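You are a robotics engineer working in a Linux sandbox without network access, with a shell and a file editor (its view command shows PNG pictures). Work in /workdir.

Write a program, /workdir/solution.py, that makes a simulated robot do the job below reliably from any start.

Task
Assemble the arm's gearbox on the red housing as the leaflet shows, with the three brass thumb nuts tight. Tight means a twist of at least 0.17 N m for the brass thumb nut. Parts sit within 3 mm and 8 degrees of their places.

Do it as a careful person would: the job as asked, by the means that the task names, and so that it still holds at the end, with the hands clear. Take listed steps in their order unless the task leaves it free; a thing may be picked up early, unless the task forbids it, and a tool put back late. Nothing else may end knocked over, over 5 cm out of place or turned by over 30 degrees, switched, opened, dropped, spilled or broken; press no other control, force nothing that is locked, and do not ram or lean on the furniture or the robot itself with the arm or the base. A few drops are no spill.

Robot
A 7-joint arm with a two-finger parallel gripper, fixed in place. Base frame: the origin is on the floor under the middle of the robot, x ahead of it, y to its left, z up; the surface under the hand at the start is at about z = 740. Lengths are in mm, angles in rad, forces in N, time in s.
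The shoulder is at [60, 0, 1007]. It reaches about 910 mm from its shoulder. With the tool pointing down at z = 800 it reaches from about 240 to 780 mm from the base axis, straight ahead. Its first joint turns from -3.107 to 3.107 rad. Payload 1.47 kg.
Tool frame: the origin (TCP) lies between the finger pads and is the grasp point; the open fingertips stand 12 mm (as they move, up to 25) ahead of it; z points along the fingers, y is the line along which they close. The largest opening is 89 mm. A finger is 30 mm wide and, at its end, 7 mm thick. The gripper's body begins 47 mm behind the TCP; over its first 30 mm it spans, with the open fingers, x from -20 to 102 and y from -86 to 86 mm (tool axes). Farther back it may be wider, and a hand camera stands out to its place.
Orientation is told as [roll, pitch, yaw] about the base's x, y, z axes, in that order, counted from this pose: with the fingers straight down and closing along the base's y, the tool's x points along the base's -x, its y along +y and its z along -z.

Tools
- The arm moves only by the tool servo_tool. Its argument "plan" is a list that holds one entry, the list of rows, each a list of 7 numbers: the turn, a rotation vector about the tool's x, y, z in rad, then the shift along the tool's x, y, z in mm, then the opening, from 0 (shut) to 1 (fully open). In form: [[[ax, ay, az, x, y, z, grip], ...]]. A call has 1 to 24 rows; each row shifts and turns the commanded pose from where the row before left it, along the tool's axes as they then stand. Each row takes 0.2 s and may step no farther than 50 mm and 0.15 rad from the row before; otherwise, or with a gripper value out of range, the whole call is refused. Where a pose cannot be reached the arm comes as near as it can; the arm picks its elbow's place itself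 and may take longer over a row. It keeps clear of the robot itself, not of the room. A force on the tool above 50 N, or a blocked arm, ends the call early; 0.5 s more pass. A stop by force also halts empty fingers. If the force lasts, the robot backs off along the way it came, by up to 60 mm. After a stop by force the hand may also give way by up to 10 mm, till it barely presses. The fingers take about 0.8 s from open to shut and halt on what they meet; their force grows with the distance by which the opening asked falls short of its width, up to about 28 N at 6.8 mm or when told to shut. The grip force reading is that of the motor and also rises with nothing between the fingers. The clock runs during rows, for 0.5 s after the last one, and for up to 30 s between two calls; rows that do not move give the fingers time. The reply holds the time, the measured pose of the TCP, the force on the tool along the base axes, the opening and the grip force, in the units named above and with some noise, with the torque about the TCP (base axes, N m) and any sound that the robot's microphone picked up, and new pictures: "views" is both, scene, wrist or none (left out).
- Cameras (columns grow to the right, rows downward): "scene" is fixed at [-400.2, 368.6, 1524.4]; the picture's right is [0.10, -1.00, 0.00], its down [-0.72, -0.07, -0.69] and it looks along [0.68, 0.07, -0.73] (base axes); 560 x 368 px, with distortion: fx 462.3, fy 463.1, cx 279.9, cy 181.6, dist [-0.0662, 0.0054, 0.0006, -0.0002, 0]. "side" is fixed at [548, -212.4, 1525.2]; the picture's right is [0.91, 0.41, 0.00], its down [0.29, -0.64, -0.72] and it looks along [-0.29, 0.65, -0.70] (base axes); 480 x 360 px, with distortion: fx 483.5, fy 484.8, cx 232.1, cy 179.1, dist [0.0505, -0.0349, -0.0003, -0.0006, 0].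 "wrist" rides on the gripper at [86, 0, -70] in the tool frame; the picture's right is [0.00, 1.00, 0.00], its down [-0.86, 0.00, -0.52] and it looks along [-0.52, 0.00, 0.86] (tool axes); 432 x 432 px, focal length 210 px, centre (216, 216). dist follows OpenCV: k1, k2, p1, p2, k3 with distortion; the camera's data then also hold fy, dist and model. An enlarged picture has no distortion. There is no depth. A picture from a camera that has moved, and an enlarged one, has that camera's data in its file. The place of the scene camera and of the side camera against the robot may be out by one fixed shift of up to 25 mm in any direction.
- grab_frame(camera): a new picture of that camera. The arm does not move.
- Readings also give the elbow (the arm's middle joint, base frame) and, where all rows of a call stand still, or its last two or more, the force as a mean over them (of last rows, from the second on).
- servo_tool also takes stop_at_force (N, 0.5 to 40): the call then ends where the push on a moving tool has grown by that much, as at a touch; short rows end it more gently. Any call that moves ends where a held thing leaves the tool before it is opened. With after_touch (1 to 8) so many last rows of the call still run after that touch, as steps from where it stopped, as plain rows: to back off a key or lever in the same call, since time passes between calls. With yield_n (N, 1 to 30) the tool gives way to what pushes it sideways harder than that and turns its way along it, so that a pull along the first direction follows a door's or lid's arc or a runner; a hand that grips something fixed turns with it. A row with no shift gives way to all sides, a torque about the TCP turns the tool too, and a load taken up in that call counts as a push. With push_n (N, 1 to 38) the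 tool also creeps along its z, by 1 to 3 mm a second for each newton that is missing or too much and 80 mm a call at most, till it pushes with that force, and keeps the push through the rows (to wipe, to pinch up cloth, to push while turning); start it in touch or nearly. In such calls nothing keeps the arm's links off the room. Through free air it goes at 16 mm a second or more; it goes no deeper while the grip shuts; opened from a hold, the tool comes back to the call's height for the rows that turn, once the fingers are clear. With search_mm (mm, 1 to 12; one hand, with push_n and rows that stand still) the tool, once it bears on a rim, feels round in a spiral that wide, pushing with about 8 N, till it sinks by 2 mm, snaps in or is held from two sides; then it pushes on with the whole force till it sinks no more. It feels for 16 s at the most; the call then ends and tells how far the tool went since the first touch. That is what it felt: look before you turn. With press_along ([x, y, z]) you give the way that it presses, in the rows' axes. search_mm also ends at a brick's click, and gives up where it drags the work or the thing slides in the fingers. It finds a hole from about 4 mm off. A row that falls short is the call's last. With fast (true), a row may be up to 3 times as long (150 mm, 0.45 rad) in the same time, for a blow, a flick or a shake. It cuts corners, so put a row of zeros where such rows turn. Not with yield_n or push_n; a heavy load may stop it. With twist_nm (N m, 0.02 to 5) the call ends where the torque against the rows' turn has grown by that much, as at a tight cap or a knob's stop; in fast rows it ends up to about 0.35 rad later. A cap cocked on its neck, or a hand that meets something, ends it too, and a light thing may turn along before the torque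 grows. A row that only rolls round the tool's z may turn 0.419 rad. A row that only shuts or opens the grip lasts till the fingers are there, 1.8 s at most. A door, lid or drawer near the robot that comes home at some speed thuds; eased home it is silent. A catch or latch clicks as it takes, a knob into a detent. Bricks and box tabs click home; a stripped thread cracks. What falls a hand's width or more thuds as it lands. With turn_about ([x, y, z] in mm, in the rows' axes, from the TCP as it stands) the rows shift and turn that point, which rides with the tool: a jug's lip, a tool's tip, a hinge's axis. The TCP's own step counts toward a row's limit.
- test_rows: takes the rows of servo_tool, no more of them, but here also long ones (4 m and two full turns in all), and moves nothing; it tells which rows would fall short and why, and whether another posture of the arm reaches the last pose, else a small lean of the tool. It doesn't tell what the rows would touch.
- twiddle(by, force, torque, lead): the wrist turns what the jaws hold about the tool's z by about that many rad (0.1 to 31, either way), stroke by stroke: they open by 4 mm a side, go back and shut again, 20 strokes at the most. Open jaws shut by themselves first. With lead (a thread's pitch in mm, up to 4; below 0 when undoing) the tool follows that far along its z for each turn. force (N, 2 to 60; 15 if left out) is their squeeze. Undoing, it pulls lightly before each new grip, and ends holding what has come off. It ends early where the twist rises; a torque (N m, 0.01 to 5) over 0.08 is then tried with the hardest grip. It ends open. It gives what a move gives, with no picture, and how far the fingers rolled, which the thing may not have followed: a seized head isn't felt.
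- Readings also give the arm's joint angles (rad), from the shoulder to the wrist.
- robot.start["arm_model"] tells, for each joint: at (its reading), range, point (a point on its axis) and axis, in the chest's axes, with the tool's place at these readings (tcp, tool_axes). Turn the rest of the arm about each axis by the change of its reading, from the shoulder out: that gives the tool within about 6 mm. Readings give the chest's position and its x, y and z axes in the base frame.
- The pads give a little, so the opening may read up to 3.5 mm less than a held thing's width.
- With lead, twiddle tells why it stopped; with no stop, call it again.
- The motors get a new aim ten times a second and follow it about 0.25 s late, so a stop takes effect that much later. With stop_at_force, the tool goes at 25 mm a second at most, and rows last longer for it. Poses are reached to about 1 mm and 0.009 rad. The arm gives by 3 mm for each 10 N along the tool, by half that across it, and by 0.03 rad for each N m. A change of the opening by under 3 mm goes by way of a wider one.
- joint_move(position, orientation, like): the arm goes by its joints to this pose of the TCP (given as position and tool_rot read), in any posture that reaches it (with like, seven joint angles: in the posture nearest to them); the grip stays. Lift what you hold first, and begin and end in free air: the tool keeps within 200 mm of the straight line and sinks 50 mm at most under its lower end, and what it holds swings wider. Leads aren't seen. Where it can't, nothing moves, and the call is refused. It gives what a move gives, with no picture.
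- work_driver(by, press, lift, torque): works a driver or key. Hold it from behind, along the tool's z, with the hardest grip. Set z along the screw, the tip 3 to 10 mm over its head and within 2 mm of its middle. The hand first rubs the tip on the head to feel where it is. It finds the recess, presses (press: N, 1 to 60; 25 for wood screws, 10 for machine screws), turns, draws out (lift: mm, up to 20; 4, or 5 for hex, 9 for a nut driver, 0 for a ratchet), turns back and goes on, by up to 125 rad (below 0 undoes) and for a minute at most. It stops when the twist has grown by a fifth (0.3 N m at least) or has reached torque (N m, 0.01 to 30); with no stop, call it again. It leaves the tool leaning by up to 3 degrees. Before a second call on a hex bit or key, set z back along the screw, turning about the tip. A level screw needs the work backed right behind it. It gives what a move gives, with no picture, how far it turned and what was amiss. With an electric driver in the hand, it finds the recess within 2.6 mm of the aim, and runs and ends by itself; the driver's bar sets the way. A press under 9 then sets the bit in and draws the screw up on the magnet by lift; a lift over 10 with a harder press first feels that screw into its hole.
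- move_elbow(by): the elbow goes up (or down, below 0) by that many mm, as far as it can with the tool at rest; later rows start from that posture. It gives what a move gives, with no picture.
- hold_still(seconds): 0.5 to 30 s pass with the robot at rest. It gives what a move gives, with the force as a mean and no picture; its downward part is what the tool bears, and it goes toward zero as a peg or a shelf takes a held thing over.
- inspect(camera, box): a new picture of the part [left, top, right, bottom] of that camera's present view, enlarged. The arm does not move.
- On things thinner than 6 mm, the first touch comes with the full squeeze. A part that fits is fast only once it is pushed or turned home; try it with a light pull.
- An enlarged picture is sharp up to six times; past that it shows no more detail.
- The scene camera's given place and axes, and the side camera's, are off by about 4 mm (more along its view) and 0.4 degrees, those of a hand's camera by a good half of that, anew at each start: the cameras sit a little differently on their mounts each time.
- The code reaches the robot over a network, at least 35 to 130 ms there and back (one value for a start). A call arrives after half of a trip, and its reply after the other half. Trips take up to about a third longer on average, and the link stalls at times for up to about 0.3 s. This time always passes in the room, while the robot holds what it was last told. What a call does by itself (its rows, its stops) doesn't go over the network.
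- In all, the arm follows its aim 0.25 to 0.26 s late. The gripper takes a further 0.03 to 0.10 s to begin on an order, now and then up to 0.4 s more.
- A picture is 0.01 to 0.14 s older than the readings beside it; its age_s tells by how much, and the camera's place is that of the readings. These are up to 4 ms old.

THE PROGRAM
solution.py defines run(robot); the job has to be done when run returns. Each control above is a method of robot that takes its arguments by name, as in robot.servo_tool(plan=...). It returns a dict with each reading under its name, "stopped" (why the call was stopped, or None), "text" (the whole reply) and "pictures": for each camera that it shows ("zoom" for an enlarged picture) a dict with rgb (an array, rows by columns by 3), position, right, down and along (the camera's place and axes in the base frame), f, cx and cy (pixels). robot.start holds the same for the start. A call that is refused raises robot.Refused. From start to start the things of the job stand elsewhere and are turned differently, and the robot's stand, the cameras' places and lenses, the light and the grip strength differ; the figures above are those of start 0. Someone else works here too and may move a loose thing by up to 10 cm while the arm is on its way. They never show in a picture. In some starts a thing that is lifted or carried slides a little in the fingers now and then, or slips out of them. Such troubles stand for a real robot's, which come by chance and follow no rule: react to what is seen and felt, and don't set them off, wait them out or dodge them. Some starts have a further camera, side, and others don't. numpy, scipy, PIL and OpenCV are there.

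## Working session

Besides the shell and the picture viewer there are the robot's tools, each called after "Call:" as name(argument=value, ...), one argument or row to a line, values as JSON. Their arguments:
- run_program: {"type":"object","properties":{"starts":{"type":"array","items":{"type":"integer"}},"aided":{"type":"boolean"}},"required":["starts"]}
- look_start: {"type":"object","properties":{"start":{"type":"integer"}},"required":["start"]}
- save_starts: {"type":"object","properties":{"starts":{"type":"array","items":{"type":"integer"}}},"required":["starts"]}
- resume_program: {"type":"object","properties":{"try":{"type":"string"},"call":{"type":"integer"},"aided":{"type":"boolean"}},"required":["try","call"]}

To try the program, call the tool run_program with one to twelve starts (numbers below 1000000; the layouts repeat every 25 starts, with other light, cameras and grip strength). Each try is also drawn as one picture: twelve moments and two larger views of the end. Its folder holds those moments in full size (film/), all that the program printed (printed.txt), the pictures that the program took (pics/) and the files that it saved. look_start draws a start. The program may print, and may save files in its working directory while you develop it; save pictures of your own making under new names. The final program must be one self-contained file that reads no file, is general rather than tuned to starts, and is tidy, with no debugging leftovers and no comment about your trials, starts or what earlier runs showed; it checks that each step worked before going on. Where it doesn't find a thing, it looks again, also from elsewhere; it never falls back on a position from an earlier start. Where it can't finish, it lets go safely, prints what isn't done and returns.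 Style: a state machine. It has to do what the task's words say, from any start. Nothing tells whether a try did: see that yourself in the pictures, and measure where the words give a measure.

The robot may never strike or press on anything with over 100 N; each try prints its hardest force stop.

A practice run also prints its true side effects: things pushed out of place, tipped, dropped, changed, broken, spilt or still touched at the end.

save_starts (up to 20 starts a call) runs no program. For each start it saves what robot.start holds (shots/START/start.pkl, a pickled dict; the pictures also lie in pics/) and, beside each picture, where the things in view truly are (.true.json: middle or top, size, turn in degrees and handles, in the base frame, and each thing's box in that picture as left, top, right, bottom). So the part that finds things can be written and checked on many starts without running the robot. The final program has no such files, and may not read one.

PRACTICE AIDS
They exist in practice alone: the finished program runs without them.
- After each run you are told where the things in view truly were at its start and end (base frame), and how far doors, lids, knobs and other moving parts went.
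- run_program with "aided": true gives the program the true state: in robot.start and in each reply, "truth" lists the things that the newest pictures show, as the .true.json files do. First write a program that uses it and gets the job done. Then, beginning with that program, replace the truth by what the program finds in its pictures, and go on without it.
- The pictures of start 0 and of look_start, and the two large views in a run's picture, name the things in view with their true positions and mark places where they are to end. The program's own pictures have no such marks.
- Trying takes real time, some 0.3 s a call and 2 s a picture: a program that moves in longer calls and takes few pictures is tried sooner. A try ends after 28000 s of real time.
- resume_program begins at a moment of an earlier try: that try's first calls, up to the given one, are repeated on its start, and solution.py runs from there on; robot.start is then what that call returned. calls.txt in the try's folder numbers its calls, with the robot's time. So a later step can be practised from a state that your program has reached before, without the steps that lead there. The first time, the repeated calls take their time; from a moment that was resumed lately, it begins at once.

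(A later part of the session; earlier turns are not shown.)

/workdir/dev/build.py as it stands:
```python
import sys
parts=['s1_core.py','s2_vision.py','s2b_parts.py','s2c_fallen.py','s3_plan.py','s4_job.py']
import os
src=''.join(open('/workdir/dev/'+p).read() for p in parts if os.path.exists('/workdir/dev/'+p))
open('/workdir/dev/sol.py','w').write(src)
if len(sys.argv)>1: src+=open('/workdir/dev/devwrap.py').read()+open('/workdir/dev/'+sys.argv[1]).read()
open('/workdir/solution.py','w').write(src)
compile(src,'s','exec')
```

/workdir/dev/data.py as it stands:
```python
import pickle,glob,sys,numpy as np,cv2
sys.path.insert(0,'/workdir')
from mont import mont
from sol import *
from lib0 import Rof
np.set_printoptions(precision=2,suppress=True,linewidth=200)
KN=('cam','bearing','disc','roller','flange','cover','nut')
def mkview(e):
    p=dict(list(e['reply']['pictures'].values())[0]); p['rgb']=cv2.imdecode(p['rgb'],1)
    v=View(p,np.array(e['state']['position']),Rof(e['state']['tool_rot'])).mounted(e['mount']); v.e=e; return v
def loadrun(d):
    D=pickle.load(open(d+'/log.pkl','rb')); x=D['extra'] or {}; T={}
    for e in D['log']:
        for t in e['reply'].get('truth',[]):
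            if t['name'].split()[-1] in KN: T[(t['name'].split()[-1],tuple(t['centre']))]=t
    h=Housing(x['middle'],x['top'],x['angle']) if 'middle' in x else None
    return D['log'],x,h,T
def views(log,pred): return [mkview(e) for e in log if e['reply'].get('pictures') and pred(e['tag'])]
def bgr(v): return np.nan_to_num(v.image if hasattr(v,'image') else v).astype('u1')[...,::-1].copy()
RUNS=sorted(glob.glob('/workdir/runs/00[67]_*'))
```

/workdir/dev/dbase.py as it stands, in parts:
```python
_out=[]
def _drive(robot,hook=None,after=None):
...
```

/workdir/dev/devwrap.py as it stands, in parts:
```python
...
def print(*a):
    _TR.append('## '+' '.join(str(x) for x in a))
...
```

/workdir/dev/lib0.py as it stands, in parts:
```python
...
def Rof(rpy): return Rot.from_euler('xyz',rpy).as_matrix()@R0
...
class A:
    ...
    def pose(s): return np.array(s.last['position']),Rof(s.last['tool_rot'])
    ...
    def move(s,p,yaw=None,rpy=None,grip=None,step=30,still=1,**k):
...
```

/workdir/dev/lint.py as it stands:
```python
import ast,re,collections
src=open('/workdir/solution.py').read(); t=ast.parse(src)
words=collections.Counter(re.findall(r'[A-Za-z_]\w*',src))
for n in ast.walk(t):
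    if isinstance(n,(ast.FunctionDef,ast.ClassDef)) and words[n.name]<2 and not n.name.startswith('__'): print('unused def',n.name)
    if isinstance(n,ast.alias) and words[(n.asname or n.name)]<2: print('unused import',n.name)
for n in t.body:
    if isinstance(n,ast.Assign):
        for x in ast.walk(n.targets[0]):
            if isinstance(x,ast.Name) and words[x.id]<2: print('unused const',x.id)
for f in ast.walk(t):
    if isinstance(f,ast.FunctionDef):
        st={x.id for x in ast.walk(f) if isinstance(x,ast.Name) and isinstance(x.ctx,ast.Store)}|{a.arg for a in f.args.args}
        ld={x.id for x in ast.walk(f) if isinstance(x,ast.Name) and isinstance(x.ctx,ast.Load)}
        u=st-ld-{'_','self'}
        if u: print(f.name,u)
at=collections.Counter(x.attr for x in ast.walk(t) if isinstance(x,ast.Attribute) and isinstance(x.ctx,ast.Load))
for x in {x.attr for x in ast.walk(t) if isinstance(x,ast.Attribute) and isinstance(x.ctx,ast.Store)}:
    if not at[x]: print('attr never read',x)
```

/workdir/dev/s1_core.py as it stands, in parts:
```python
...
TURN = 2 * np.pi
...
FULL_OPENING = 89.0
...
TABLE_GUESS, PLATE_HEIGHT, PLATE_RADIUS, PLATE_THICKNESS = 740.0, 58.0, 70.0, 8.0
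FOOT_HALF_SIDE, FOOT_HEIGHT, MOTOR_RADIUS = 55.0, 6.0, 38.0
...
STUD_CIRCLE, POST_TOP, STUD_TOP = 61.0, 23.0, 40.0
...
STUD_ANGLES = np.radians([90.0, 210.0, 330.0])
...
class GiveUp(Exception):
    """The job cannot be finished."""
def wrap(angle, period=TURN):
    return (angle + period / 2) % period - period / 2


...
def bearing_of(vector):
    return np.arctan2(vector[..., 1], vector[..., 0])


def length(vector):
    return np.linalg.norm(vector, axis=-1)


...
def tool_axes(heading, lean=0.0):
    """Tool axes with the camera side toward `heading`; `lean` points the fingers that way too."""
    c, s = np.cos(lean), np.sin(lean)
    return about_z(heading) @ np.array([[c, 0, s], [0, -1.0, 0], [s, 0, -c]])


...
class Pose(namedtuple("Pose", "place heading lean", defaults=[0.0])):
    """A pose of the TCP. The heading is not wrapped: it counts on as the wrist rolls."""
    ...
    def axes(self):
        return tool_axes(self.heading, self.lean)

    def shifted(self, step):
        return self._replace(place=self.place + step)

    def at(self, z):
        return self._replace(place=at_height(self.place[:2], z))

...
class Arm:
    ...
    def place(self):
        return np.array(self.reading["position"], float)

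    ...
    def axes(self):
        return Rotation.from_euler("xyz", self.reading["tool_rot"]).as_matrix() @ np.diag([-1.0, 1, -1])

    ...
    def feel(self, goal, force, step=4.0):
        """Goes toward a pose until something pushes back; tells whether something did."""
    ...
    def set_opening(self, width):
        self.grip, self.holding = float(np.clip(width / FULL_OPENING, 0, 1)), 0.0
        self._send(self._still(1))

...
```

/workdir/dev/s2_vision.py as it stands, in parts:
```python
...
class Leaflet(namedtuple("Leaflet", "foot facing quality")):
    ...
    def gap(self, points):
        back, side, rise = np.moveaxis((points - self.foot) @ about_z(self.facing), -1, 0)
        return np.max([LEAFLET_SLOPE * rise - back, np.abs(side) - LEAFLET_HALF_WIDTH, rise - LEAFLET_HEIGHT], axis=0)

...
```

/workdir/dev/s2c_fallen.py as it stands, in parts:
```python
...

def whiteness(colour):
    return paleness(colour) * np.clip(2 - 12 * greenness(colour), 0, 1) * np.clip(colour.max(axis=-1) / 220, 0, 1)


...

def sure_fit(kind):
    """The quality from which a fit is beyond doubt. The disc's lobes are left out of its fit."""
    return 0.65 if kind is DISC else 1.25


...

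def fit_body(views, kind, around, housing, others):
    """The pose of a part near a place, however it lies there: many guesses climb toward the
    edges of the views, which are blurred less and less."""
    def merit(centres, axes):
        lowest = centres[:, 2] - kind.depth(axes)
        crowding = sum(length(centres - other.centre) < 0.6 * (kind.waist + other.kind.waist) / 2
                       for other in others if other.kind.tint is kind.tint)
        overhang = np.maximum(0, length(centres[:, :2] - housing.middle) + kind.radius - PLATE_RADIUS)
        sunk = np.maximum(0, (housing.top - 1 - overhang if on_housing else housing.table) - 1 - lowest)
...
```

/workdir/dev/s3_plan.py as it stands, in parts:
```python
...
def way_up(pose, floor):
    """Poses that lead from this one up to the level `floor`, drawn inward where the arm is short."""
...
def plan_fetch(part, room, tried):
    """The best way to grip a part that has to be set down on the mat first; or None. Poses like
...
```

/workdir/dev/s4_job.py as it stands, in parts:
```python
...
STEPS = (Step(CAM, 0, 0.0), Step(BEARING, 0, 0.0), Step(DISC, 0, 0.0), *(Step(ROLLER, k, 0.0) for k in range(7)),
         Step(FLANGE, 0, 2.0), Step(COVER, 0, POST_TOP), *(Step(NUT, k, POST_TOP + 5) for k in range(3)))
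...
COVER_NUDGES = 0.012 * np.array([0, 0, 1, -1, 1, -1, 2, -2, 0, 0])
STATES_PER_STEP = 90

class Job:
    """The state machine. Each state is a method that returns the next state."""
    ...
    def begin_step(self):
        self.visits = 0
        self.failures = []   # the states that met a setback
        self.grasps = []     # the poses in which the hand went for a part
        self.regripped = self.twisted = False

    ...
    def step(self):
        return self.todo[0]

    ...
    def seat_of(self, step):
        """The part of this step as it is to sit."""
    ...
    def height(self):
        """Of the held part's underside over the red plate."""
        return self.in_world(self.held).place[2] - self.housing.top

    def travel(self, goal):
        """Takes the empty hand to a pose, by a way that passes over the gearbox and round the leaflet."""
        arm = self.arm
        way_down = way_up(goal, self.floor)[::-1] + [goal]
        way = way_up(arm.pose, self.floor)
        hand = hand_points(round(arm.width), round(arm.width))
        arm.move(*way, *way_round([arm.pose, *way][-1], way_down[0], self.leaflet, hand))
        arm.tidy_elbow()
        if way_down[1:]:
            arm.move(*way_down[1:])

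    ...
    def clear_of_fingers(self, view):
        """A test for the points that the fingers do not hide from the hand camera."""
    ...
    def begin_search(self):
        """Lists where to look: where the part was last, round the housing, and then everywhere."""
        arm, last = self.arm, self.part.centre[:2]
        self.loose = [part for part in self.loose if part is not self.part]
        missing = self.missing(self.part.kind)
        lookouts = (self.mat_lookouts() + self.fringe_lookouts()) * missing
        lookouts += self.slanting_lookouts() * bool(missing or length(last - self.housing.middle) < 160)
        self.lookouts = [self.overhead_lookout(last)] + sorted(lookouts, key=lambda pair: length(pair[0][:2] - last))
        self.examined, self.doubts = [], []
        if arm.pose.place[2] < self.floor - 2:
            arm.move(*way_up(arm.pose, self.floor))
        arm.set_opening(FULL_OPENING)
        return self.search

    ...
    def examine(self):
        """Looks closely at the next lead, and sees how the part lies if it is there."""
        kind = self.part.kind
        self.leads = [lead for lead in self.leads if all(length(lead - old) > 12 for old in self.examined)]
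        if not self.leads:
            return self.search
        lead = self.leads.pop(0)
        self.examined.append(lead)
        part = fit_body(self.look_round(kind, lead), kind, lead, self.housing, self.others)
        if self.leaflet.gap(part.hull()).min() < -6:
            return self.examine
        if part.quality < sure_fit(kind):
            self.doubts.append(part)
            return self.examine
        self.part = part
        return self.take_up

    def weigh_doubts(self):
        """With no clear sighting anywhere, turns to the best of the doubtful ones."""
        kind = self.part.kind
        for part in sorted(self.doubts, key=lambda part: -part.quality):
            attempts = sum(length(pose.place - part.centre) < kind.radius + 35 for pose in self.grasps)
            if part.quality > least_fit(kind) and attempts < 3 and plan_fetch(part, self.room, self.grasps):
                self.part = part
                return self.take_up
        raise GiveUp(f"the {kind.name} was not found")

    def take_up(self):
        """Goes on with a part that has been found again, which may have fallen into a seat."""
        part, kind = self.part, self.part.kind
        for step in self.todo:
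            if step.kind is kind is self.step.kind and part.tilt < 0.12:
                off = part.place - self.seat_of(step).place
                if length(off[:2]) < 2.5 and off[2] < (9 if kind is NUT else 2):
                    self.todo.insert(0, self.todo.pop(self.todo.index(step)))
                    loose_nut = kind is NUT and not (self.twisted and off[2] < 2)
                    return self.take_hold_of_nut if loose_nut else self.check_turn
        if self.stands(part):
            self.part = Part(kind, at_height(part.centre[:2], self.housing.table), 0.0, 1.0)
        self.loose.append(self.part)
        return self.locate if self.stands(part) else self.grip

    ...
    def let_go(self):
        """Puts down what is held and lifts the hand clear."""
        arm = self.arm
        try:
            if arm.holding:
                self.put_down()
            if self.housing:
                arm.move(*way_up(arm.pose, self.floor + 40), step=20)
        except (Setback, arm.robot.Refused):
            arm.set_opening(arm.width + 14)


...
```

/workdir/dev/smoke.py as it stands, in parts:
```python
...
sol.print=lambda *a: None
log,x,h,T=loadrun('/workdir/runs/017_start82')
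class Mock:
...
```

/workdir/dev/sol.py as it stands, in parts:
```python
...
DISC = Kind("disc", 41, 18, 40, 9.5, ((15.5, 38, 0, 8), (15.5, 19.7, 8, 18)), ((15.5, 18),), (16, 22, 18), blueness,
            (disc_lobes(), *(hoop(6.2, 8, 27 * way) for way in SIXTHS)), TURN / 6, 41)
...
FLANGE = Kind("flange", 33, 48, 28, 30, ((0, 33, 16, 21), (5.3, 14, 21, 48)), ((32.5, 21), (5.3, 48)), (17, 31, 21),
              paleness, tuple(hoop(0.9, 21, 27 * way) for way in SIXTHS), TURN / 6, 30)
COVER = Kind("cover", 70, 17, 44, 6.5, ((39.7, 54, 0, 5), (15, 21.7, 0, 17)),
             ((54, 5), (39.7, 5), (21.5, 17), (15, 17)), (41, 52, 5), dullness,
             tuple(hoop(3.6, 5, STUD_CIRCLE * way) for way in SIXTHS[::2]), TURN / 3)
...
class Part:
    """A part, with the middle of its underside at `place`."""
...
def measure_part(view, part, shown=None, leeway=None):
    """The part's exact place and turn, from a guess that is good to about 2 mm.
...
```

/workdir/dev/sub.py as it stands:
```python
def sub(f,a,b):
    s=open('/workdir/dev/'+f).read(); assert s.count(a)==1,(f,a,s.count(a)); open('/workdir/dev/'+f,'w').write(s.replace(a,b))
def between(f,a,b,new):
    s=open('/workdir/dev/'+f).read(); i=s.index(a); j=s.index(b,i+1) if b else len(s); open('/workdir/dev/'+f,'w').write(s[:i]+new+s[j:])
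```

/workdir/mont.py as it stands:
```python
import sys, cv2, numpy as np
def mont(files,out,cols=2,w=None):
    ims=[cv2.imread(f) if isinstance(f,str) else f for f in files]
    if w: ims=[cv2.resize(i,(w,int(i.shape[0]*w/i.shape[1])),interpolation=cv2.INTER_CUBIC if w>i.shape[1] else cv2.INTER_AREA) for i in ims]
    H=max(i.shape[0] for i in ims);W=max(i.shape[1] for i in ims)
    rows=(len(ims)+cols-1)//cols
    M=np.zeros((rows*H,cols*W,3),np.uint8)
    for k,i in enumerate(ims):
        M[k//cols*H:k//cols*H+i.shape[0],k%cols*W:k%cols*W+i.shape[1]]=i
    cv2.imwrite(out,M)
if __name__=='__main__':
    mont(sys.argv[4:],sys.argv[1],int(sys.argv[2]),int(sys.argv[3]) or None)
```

```bash
cd /workdir/dev; cat > edit31.py <<'E'
from sub import *
between('s2c_fallen.py','def sure_fit(kind):','def fit_body(','''def sure_fit(part):
    """The quality from which a fit is beyond doubt. The disc's lobes are left out of its fit,
    and a flange that rests on its rim and hub mirrors the mat."""
    if part.kind is FLANGE and abs(part.tilt - FLANGE_SIDE_TILT) < 0.05:
        return 0.47
    return 0.65 if part.kind is DISC else 1.25


def could_lie(part, housing, leaflet):
    """Whether a part would keep out of the motor and the leaflet in this pose."""
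    hull = part.hull()
    low = hull[hull[:, 2] < housing.top - PLATE_THICKNESS, :2]
    return leaflet.gap(hull).min() > -6 and (length(low - housing.middle) > MOTOR_RADIUS - 6).all()


''')
sub('s2c_fallen.py','''def whiteness(colour):''','''FLANGE_SIDE_TILT = 2.11


def whiteness(colour):''')
sub('s4_job.py','if self.leaflet.gap(part.hull()).min() < -6:','if not could_lie(part, self.housing, self.leaflet):')
sub('s4_job.py','if part.quality < sure_fit(kind):','if part.quality < sure_fit(part):')
between('s4_job.py','    def weigh_doubts(self):','    def take_up(self):','''    def weigh_doubts(self):
        """With no clear sighting anywhere, turns to the best of the doubtful ones."""
        self.guesses += 1
        for part in sorted(self.doubts, key=lambda part: -part.quality / sure_fit(part)):
            likely = part.quality > 0.65 * sure_fit(part) and self.guesses <= GUESSES_PER_STEP
            if likely and plan_fetch(part, self.room, self.grasps):
                attempts = sum(length(pose.place - part.centre) < part.kind.radius + 35 for pose in self.grasps)
                if attempts < 3:
                    self.part = part
                    return self.take_up
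        raise GiveUp(f"the {self.part.kind.name} was not found")

''')
sub('s4_job.py','STATES_PER_STEP = 90','STATES_PER_STEP, GUESSES_PER_STEP = 90, 4')
sub('s4_job.py','        self.visits = 0\n','        self.visits = self.guesses = 0\n')
sub('s4_job.py','''        if arm.pose.place[2] < self.floor - 2:
            arm.move(*way_up(arm.pose, self.floor))
        arm.set_opening(FULL_OPENING)
''','''        self.rise(self.floor)
        arm.set_opening(FULL_OPENING)
''')
sub('s4_job.py','''                arm.move(*way_up(arm.pose, self.floor + 40), step=20)
''','''                self.rise(self.floor + 40)
''')
sub('s4_job.py','''    def travel(self, goal):
''','''    def rise(self, level):
        """Takes the empty hand up to a level; from under the red plate, it first backs out along its fingers."""
        arm, housing = self.arm, self.housing
        if arm.place[2] < housing.top and length(arm.place[:2] - housing.middle) < PLATE_RADIUS + 30:
            arm.feel(arm.pose.shifted(-45 * arm.axes[:, 2]), 15)
        if arm.pose.place[2] < level - 2:
            arm.move(*way_up(arm.pose, level), step=25)

    def travel(self, goal):
''')
E
python3 edit31.py && python3 build.py && python3 lint.py; sed -i 's#017_start82#020_start107#' smoke.py; ls ../runs/020_start107/log.pkl; OMP_NUM_THREADS=1 python3 smoke.py 2>&1 | tail -22
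```

```text
../runs/020_start107/log.pkl
survey choose locate grip carry check_hold insert release check_height check_turn check_cam end_step choose locate -> grip
begin_search search examine examine search -> examine
search weigh_doubts take_up grip set_down begin_search -> search
recover put_down begin_search -> search
take_up take_hold_of_nut tighten release check_height check_turn -> end_step
park -> None
make_room GiveUp the hand cannot get at the nut
measure_leaflet -> survey
Leaflet(foot=array([462.08, 689.64, 738.88]), facing=np.float64(0.6591405771992779), quality=0.5777614116668701) (array([462.08, 689.64, 738.88]), np.float64(0.6591405771992779), 210.0)
-0.7785906747124718 -0.7836748445439394
square_cam release -> check_height
check_turn check_cam end_step choose begin_search search -> examine
square_cam release -> check_height
check_turn check_cam refit grip set_down choose -> locate
True
insert release check_height -> check_turn
check_turn check_flange turn_flange release check_height check_turn -> check_flange
turn_flange release -> check_height
[0.87 1.   1.14]
```

```bash
cd /workdir/dev; cat > d9x.py <<'E'
def run(robot):
    rng=np.random.default_rng(int(abs(robot.start['position'][0])*10)); done={'turns':0,'tries':0}; n=[0]
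    def hook(job,rec,state):
        arm=job.arm
        if rec.n>560: raise GiveUp('harness cap')
        if state==job.choose and not job.fitted and len(job.todo)==15:
            job.todo=[STEPS[i] for i in (0,1,2,3,5,7,10,11)]
            over=job.over_studs
            def counted(nudge):
                n[0]+=job.height()>STUD_TOP-4; return over(nudge)
            job.over_studs=counted
        if state==job.insert and job.step.kind is COVER:
            n[0]=0; done['held']=copy(job.held); done['in']=1; seat=job.seat_of(job.step)
            job.held.place=job.held.place+[*rng.normal(0,.4,2),0]; dt=rng.normal(0,.006); job.held.turn+=dt
            heading=job.goal.heading-dt; job.goal=Pose(seat.place-tool_axes(heading)@job.held.place,heading)
            done['head']=arm.pose; arm.move(job.goal.at(arm.pose.place[2]))
        if state==job.release and job.step.kind is COVER and done.pop('in',0):
            _out.append(str(n[0])); done['tries']+=1
            if done['tries']<9:
                try:
                    arm.feel(arm.pose.at(done['head'].place[2]),25,step=3); job.held=done['held']; return job.carry
                except Setback: job.failures.append(state); return job.recover
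        if state in(job.turn_flange,job.end_step) and job.step.kind is COVER:
            nom=job.seat_of(STEPS[2]).turn; T={t['name'].split()[-1]:t for t in rec.truth}
            _out.append(f"m{np.degrees(job.fitted[-1].turn-nom):.0f}/"+'/'.join(f"{np.degrees(wrap(np.radians(T[k]['yaw']-30)-nom,TURN/6)):.0f}" if k in T else '?' for k in('flange','disc')))
            if state==job.end_step and done['turns']<2:
                done['turns']+=1; _out.append('T'); job.fitted[-1].turn+=.2*(-1)**done['turns']; job.grasps=[]; job.visits=0; return job.turn_flange
    _drive(robot,hook)
E
cat dbase.py d9x.py > d9.py; python3 build.py d9.py
```

```text
(no output)
```

Call:
run_program(
  starts=[70,107,51,25],
  aided=true,
)

```text
start 70: the program ran to its end; ended at 618 s after 378 calls; force stops 0; side effects: none; picture: runs/035_start70/film.png
truly, at the start (base frame, mm): brass cam middle [310.0, 345.0, 746.0], turned -28.0 degrees; ball bearing middle [288.0, 607.0, 746.0], turned -151.0 degrees; lobed disc middle [447.0, 177.0, 749.0], turned 82.0 degrees; roller middle [318.0, 414.0, 750.0], turned -106.0 degrees; roller middle [355.0, 323.0, 750.0], turned -61.0 degrees; roller middle [478.0, 501.0, 750.0], turned -160.0 degrees; roller middle [389.0, 291.0, 750.0], turned 78.0 degrees; roller middle [457.0, 754.0, 750.0], turned 111.0 degrees; roller middle [399.0, 762.0, 750.0], turned -80.0 degrees; roller middle [199.0, 404.0, 750.0], turned 107.0 degrees; output flange middle [521.0, 96.0, 764.0], turned 124.0 degrees; spoked cover middle [572.0, 346.0, 748.0], turned 12.0 degrees; brass thumb nut middle [258.0, 693.0, 747.0], turned -14.0 degrees; brass thumb nut middle [409.0, 522.0, 747.0], turned 70.0 degrees; brass thumb nut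 middle [447.0, 571.0, 747.0], turned -144.0 degrees
truly, at the end (base frame, mm): brass cam middle [411.0, 407.0, 804.0], turned -45.0 degrees; ball bearing middle [411.0, 407.0, 804.0], turned -162.0 degrees; lobed disc middle [410.0, 408.0, 807.0], turned 74.0 degrees; roller middle [365.0, 424.0, 808.0], turned -97.0 degrees; roller middle [355.0, 323.0, 750.0], turned -61.0 degrees; roller middle [433.0, 448.0, 808.0], turned 170.0 degrees; roller middle [441.0, 376.0, 808.0], turned -84.0 degrees; roller middle [457.0, 754.0, 750.0], turned 111.0 degrees; roller middle [399.0, 762.0, 750.0], turned -80.0 degrees; roller middle [199.0, 404.0, 750.0], turned 107.0 degrees; output flange middle [409.0, 408.0, 824.0], turned 135.0 degrees; spoked cover middle [401.0, 410.0, 829.0], turned 75.0 degrees; brass thumb nut middle [258.0, 693.0, 747.0], turned -14.0 degrees; brass thumb nut middle [409.0, 522.0, 747.0], turned 70.0 degrees; brass thumb nut middle [447.0, 571.0, 747.0], turned -144.0 degrees
truly, parts that move: teal mailer left inner wall turns from 90 (shut) to 0 (open) degrees: -0 at the start, -0 to -0 on the way, -0 at the end; teal mailer left front ear turns from 90 (shut) to 0 (open) degrees: -0 at the start, -0 to -0 on the way, -0 at the end; teal mailer left lid wing turns from 90 (shut) to 0 (open) degrees: 0 at the start, 0 to 0 on the way, 0 at the end
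|insert cover: it does not go over th 0 0 |insert cover: it does not go over th 0 0 0 0 0 0 3 m-1/-1/0 T m11/11/10 m-0/0/1 T m-12/-12/-10 m0/0/-1

start 107: the program ran to its end; ended at 580 s after 346 calls; force stops 0; side effects: none; picture: runs/035_start107/film.png
truly, at the start (base frame, mm): brass cam middle [340.0, 333.0, 746.0], turned 154.0 degrees; ball bearing middle [396.0, 574.0, 746.0], turned -17.0 degrees; lobed disc middle [262.0, 543.0, 749.0], turned -172.0 degrees; roller middle [285.0, 303.0, 750.0], turned -106.0 degrees; roller middle [462.0, 383.0, 750.0], turned -164.0 degrees; roller middle [304.0, 233.0, 750.0], turned -72.0 degrees; roller middle [194.0, 725.0, 750.0], turned -46.0 degrees; roller middle [280.0, 413.0, 750.0], turned 37.0 degrees; roller middle [136.0, 496.0, 750.0], turned 60.0 degrees; roller middle [98.0, 577.0, 750.0], turned 159.0 degrees; output flange middle [422.0, 235.0, 764.0], turned 153.0 degrees; spoked cover middle [585.0, 337.0, 748.0], turned 127.0 degrees; brass thumb nut middle [408.0, 394.0, 747.0], turned -29.0 degrees; brass thumb nut middle [255.0, 740.0, 747.0], turned 178.0 degrees; brass thumb nut middle [166.0, 570.0, 747.0], turned 68.0 degrees; folded club t-shirt middle [-123.0, 743.0, 771.0], turned -44.0 degrees
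truly, at the end (base frame, mm): brass cam middle [340.0, 478.0, 804.0], turned -46.0 degrees; ball bearing middle [340.0, 478.0, 804.0], turned -15.0 degrees; lobed disc middle [340.0, 478.0, 807.0], turned 134.0 degrees; roller middle [285.0, 303.0, 750.0], turned -106.0 degrees; roller middle [363.0, 519.0, 808.0], turned 144.0 degrees; roller middle [304.0, 233.0, 750.0], turned -72.0 degrees; roller middle [194.0, 725.0, 750.0], turned -46.0 degrees; roller middle [371.0, 447.0, 808.0], turned -84.0 degrees; roller middle [294.0, 495.0, 808.0], turned 22.0 degrees; roller middle [98.0, 577.0, 750.0], turned 159.0 degrees; output flange middle [338.0, 479.0, 824.0], turned -165.0 degrees; spoked cover middle [340.0, 471.0, 829.0], turned -165.0 degrees; brass thumb nut middle [408.0, 394.0, 747.0], turned -29.0 degrees; brass thumb nut middle [255.0, 740.0, 747.0], turned 178.0 degrees; brass thumb nut middle [166.0, 570.0, 747.0], turned 68.0 degrees; folded club t-shirt middle [-123.0, 743.0, 771.0], turned -44.0 degrees
truly, parts that move: teal mailer left inner wall turns from 90 (shut) to 0 (open) degrees: -0 at the start, -0 to -0 on the way, -0 at the end; teal mailer left lid wing turns from 90 (shut) to 0 (open) degrees: 0 at the start, 0 to 0 on the way, 0 at the end
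|insert cover: it does not go over th |grip cover: it slipped out of the  cover:t0.0,z8,d227 0 0 0 0 0 0 0 0 1 m1/1/-0 T m11/11/10 m-0/-0/-1 T m-12/-12/-10 m0/-0/-1

start 51: the program ran to its end; ended at 550 s after 346 calls; force stops 0; side effects: none; picture: runs/035_start51/film.png
truly, at the start (base frame, mm): brass cam middle [527.0, 94.0, 746.0], turned -106.0 degrees; ball bearing middle [503.0, 168.0, 746.0], turned -97.0 degrees; lobed disc middle [534.0, -128.0, 749.0], turned 85.0 degrees; roller middle [480.0, 216.0, 750.0], turned 68.0 degrees; roller middle [685.0, 28.0, 750.0], turned 34.0 degrees; roller middle [402.0, -41.0, 750.0], turned 155.0 degrees; roller middle [652.0, 66.0, 750.0], turned 161.0 degrees; roller middle [630.0, 255.0, 750.0], turned 97.0 degrees; roller middle [510.0, 55.0, 750.0], turned -101.0 degrees; roller middle [710.0, 90.0, 750.0], turned -151.0 degrees; output flange middle [434.0, -233.0, 764.0], turned 166.0 degrees; spoked cover middle [683.0, -171.0, 748.0], turned -176.0 degrees; brass thumb nut middle [496.0, -10.0, 747.0], turned 11.0 degrees; brass thumb nut middle [571.0, 275.0, 747.0], turned 18.0 degrees; brass thumb nut middle [604.0, 209.0, 747.0], turned 76.0 degrees; folded club t-shirt middle [438.0, 513.0, 771.0], turned -89.0 degrees
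truly, at the end (base frame, mm): brass cam middle [578.0, -2.0, 804.0], turned -91.0 degrees; ball bearing middle [578.0, -2.0, 804.0], turned -85.0 degrees; lobed disc middle [578.0, -2.0, 807.0], turned 25.0 degrees; roller middle [480.0, 216.0, 750.0], turned 68.0 degrees; roller middle [578.0, -46.0, 808.0], turned 101.0 degrees; roller middle [402.0, -41.0, 750.0], turned 155.0 degrees; roller middle [623.0, 11.0, 808.0], turned 69.0 degrees; roller middle [630.0, 255.0, 750.0], turned 97.0 degrees; roller middle [558.0, 42.0, 808.0], turned -113.0 degrees; roller middle [710.0, 90.0, 750.0], turned -151.0 degrees; output flange middle [578.0, 0.0, 824.0], turned -153.0 degrees; spoked cover middle [574.0, -7.0, 829.0], turned 150.0 degrees; brass thumb nut middle [496.0, -10.0, 747.0], turned 11.0 degrees; brass thumb nut middle [571.0, 275.0, 747.0], turned 18.0 degrees; brass thumb nut middle [604.0, 209.0, 747.0], turned 76.0 degrees; folded club t-shirt middle [438.0, 513.0, 771.0], turned -89.0 degrees
truly, parts that move: teal mailer left inner wall turns from 90 (shut) to 0 (open) degrees: -0 at the start, -0 to -0 on the way, -0 at the end
1 0 7 0 |insert cover: it does not go over th 0 0 0 0 0 m-1/-1/0 T m12/12/10 m1/1/2 T m-11/-11/-9 m-3/-3/-5

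start 25: the program ran to its end; ended at 628 s after 352 calls; force stops 0; side effects: none; picture: runs/035_start25/film.png
truly, at the start (base frame, mm): brass cam middle [407.0, 456.0, 746.0], turned 179.0 degrees; ball bearing middle [218.0, 809.0, 746.0], turned -153.0 degrees; lobed disc middle [201.0, 387.0, 749.0], turned -58.0 degrees; roller middle [285.0, 325.0, 750.0], turned 87.0 degrees; roller middle [110.0, 562.0, 750.0], turned -140.0 degrees; roller middle [2.0, 534.0, 750.0], turned 69.0 degrees; roller middle [107.0, 491.0, 750.0], turned 129.0 degrees; roller middle [96.0, 388.0, 750.0], turned 36.0 degrees; roller middle [196.0, 662.0, 750.0], turned -154.0 degrees; roller middle [26.0, 596.0, 750.0], turned -93.0 degrees; output flange middle [337.0, 199.0, 764.0], turned -99.0 degrees; spoked cover middle [561.0, 309.0, 748.0], turned 66.0 degrees; brass thumb nut middle [287.0, 572.0, 747.0], turned 127.0 degrees; brass thumb nut middle [128.0, 652.0, 747.0], turned -21.0 degrees; brass thumb nut middle [188.0, 595.0, 747.0], turned 5.0 degrees
truly, at the end (base frame, mm): brass cam middle [269.0, 478.0, 804.0], turned -46.0 degrees; ball bearing middle [269.0, 478.0, 804.0], turned -107.0 degrees; lobed disc middle [269.0, 478.0, 807.0], turned 74.0 degrees; roller middle [300.0, 447.0, 808.0], turned 146.0 degrees; roller middle [110.0, 562.0, 750.0], turned -140.0 degrees; roller middle [2.0, 534.0, 750.0], turned 69.0 degrees; roller middle [224.0, 495.0, 808.0], turned 53.0 degrees; roller middle [96.0, 388.0, 750.0], turned 36.0 degrees; roller middle [292.0, 519.0, 808.0], turned 114.0 degrees; roller middle [26.0, 596.0, 750.0], turned -93.0 degrees; output flange middle [267.0, 480.0, 824.0], turned -105.0 degrees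; spoked cover middle [260.0, 481.0, 829.0], turned 75.0 degrees; brass thumb nut middle [287.0, 572.0, 747.0], turned 127.0 degrees; brass thumb nut middle [128.0, 652.0, 747.0], turned -21.0 degrees; brass thumb nut middle [188.0, 595.0, 747.0], turned 5.0 degrees
truly, parts that move: teal mailer left inner wall turns from 90 (shut) to 0 (open) degrees: -0 at the start, -0 to -0 on the way, -0 at the end; teal mailer left lid wing turns from 90 (shut) to 0 (open) degrees: 0 at the start, 0 to 0 on the way, 0 at the end
|locate cam: moved was cam:t0.0,z6,d157 0 1 1 0 0 0 0 0 0 m-0/0/1 T m13/13/10 m-4/-4/-1 T m-11/-11/-9 m-0/0/-1
```

```bash
cd /workdir/dev; cat > an46.py <<'E'
from data import *
class A: pass
for d in sorted(glob.glob('/workdir/runs/035_*')):
    log,x,h,_=loadrun(d); print(d[14:]); j=Job.__new__(Job); j.arm=A(); j.arm.width=43
    seat=h.angle+STUD_ANGLES[0]
    for i,e in enumerate(log):
        if e['tag']=='check_hold cover' and e['reply'].get('pictures'):
            v=mkview(e); t=[t for t in e['reply']['truth'] if 'cover' in t['name']][0]
            guess=Part(COVER,v.tool_place+v.tool_axes@[0,0,30.2],seat)
            s=measure_part(v,guess,j.clear_of_fingers(v),0.3)
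            hp=(s.place-v.tool_place)@v.tool_axes; ht=s.turn-bearing_of(v.tool_axes[:,0])
            out=[]
            for f in log[i+1:]:
                if not f['tag'].startswith(('insert','check_hold')): break
                if 'stop_at_force' in f['args'] and (f['state']['stopped'] or f['state']['position'][2]<853):
                    st=f['state']; R=Rof(st['tool_rot']); p=np.array(st['position'])+R@hp
                    o=(p[:2]-h.middle)@R[:2,:2]
                    out.append(f"({o[0]:.1f},{o[1]:.1f},{61*wrap(ht+bearing_of(R[:,0])-seat,TURN/3):.1f})"+('IN' if p[2]-h.top<30 else f'{p[2]-h.top:.0f}'))
            print(f" q{s.quality:.2f} hold{hp[:2].round(1)} tilt{t['tilt']} z{t['centre'][2]-v.tool_place[2]:.1f} w{e['state']['grip_width']}",' '.join(out[:8]))
E
OMP_NUM_THREADS=1 python3 an46.py
```

```text
035_start107
 q0.70 hold[-0.4  0.1] tilt0 z-19.9 w43.9 (0.9,1.0,0.3)40 (-0.8,1.0,0.3)39 (-1.0,1.2,0.3)40 (-0.6,1.2,0.8)40 (-0.1,1.0,-0.4)39 (-1.0,0.8,0.6)39 (-0.9,0.8,-0.5)39 (-0.1,0.3,1.7)40
 q0.71 hold[0.2 0.3] tilt0 z-20.9 w42.5 (0.2,0.6,0.6)IN
 q0.76 hold[0.1 0.3] tilt0 z-20.2 w42.5 (-0.3,0.4,-0.2)IN
 q0.73 hold[0.  0.3] tilt0 z-20.6 w42.5 (-0.1,-0.4,-0.2)IN
 q0.74 hold[0.  0.3] tilt0 z-20.6 w42.5 (0.1,-0.1,0.1)IN
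 q0.78 hold[-0.1  0.3] tilt0 z-20.1 w42.5 (-0.1,0.1,-0.5)IN
 q0.78 hold[-0.1  0.3] tilt0 z-20.2 w42.5 (-0.1,0.6,-0.4)IN
 q0.76 hold[-0.   0.3] tilt0 z-20.7 w42.5 (0.3,0.5,-0.0)IN
 q0.74 hold[-0.3  0.2] tilt0 z-20.7 w42.5 (0.1,0.4,-0.0)IN
 q0.75 hold[-0.3  0.3] tilt0 z-20.5 w42.5 (-0.9,-1.5,-0.8)50 (-1.1,-0.0,-0.1)IN
035_start25
 q0.78 hold[ 1.  -0.3] tilt0 z-21.5 w43.5 (0.4,-0.2,-0.1)IN
 q0.75 hold[ 1.  -0.3] tilt1 z-22.0 w43.5 (1.5,-0.4,0.3)39 (1.2,-0.7,0.1)IN
 q0.62 hold[-0.4 -0.5] tilt2 z-20.7 w43.5 (0.2,0.4,0.7)38 (-0.7,-0.6,0.6)IN
 q0.72 hold[-0.3 -0.3] tilt3 z-21.6 w43.5 (0.1,-0.3,-0.3)IN
 q0.71 hold[ 0.1 -0.4] tilt1 z-20.8 w43.5 (0.0,-0.9,0.0)IN
 q0.78 hold[ 0.2 -0.4] tilt0 z-20.6 w43.5 (0.0,-0.3,0.4)IN
 q0.73 hold[ 0.1 -0.4] tilt1 z-20.9 w43.5 (0.2,-0.2,0.1)IN
 q0.79 hold[ 0.  -0.4] tilt0 z-20.5 w43.5 (0.1,-0.2,0.1)IN
 q0.74 hold[-0.1 -0.4] tilt0 z-20.5 w43.5 (0.4,-0.3,-0.3)IN
035_start51
 q0.74 hold[-0.8  0.2] tilt0 z-20.4 w42.8 (0.2,-0.6,-0.8)39 (-0.9,0.5,0.2)IN
 q0.76 hold[-0.7  0.1] tilt0 z-20.6 w42.8 (-0.6,0.3,-0.2)IN
 q0.73 hold[-0.8  0.2] tilt0 z-20.6 w42.8 (-0.6,-0.8,-0.5)39 (-0.6,0.1,-0.2)39 (-0.6,0.1,-0.2)38 (0.6,0.3,-0.1)39 (-1.0,1.5,-0.9)39 (0.1,0.1,-0.1)39 (-0.2,-0.8,-0.9)39 (-0.3,0.2,1.0)IN
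 q0.73 hold[-0.8  0.1] tilt1 z-20.5 w42.8 (-0.3,-0.2,0.5)IN
 q0.75 hold[-0.9  0.2] tilt0 z-20.2 w42.8 (-0.2,-0.0,0.1)39 (0.0,-0.1,0.1)39 (0.5,0.2,-0.5)39 (0.2,0.1,0.5)39 (-0.3,-0.1,-0.2)38 (0.7,0.6,0.2)39 (0.7,0.2,-0.7)39 (-0.5,0.8,1.0)39
 q0.82 hold[1.4 0.1] tilt0 z-20.8 w43.3 (-0.5,0.4,0.1)IN
 q0.77 hold[1.4 0.2] tilt0 z-20.9 w43.3 (0.3,-0.3,0.3)IN
 q0.82 hold[1.3 0.1] tilt0 z-21.2 w43.3 (0.0,-0.2,-0.1)IN
 q0.77 hold[1.3 0.1] tilt0 z-21.2 w43.3 (0.5,0.3,0.4)IN
 q0.77 hold[1.3 0.1] tilt0 z-21.0 w43.3 (-0.3,0.3,-0.1)IN
035_start70
 q0.69 hold[ 0.3 -0.4] tilt0 z-22.4 w43.1 (1.6,0.9,-0.0)41 (1.2,-0.4,-0.0)41 (2.1,0.7,-0.0)41 (2.4,0.5,0.5)41 (2.5,-0.6,-0.6)41 (0.4,-0.7,0.7)41 (2.0,0.3,-0.6)40 (2.1,0.1,1.6)40
 q0.75 hold[ 0.5 -0.3] tilt0 z-21.2 w43.2 (0.7,-0.2,0.1)IN
 q0.72 hold[ 0.2 -0.4] tilt0 z-20.9 w43.2 (-0.2,-0.7,-0.3)IN
 q0.75 hold[ 0.6 -0.4] tilt0 z-21.6 w42.8 (0.9,1.1,1.0)49 (1.7,-0.1,1.0)40 (1.9,-0.3,1.0)40 (1.4,1.1,2.0)40 (1.2,-0.5,0.4)40 (1.4,0.8,1.3)40 (-0.2,0.2,0.8)40 (1.1,1.2,2.0)40
 q0.76 hold[-0.5 -0.3] tilt0 z-21.5 w43.2 (-0.0,-0.3,-0.2)IN
 q0.78 hold[-0.4 -0.3] tilt0 z-21.7 w43.2 (0.2,0.1,-0.4)IN
 q0.72 hold[-0.  -0.4] tilt4 z-21.2 w43.2 (0.3,-0.2,-0.1)IN
 q0.72 hold[ 0.6 -0.3] tilt1 z-21.9 w42.6 (1.0,0.1,0.2)IN
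 q0.75 hold[ 0.5 -0.3] tilt0 z-22.2 w42.3 (1.0,-0.7,0.1)IN
 q0.77 hold[ 0.4 -0.4] tilt0 z-21.0 w42.3 (0.8,-0.8,-0.1)IN
 q0.72 hold[ 0.4 -0.4] tilt0 z-20.9 w42.3 (1.0,-0.6,-0.9)38 (0.1,-1.1,-1.5)38 (0.3,-0.6,-0.9)38 (0.9,0.1,-0.8)IN
```

```bash
cd /workdir/dev && python3 build.py && python3 lint.py; OMP_NUM_THREADS=1 timeout 500 python3 smoke.py 2>&1 | tail -20; wc /workdir/solution.py; ls
```

```text
survey choose locate grip carry check_hold insert release check_height check_turn check_cam end_step choose locate -> grip
begin_search search examine examine search -> examine
search weigh_doubts take_up grip set_down begin_search -> search
recover put_down begin_search -> search
take_up take_hold_of_nut tighten release check_height check_turn -> end_step
park -> None
make_room GiveUp the hand cannot get at the nut
measure_leaflet -> survey
Leaflet(foot=array([462.08, 689.64, 738.88]), facing=np.float64(0.6591405771992779), quality=0.5777614116668701) (array([462.08, 689.64, 738.88]), np.float64(0.6591405771992779), 210.0)
-0.7785906747124718 -0.7836748445439394
square_cam release -> check_height
check_turn check_cam end_step choose begin_search search -> examine
square_cam release -> check_height
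check_turn check_cam refit grip set_down choose -> locate
True
insert release check_height -> check_turn
check_turn check_flange turn_flange release check_height check_turn -> check_flange
turn_flange release -> check_height
[0.87 1.   1.14]
 1967 11534 95456 /workdir/solution.py
an1.py
an10.py
an11.py
an12.py
an13.py
an14.py
an15.py
an16.py
an17.py
an18.py
an19.py
an2.py
an20.py
an21.py
an22.py
an23.py
an24.py
an25.py
an26.py
an27.py
an28.py
an29.py
an3.py
an30.py
an31.py
an32.py
an33.py
an34.py
an35.py
an36.py
an37.py
an38.py
an39.py
an4.py
an40.py
an41.py
an42.py
an43.py
an44.py
an45.out
an45.py
an46.py
an5.py
an6.py
an7.py
an8.py
an9.py
bak020
bak023
bak028
build.py
cal_cam.npy
cal_mix.npy
cal_tool.npy
camds.pkl
cand028.py
d1.py
d10.py
d10x.py
d2.py
d3.py
d3x.py
d4.py
d5.py
d5x.py
d6.py
d6x.py
d7.py
d7x.py
d8.py
d8x.py
d9.py
d9x.py
data.py
dbase.py
devwrap.py
e1.py
e2.py
e3.py
e4.py
e5.py
e6.py
e7.py
edit21.py
edit22.py
edit23.py
edit25.py
edit26.py
edit27.py
edit28.py
edit29.py
edit30.py
edit31.py
endv.py
ev.py
ev2.py
exam_r.pkl
fe.py
good023.py
kin.py
last.py
layouts.pkl
lib0.py
light.pkl
lint.py
mkstate.py
rawv.py
s1_core.py
s2_vision.py
s2b_old.txt
s2b_parts.py
s2c_fallen.py
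s3_old.txt
s3_plan.py
s4_job.py
s4_old.txt
sd.py
slips.py
smoke.py
sol.py
sub.py
t1.py
t10.py
t11.py
t2.py
t3.py
t4.py
t5.py
t6.py
t7.py
t8.py
t9.py
tr.sh
v1.py
v10.py
v11.py
v12.py
v13.py
v14.py
v15.py
v2.py
v3.py
v4.py
v5.py
v6.py
v7.py
v8.py
v9.py
vis0.py
```

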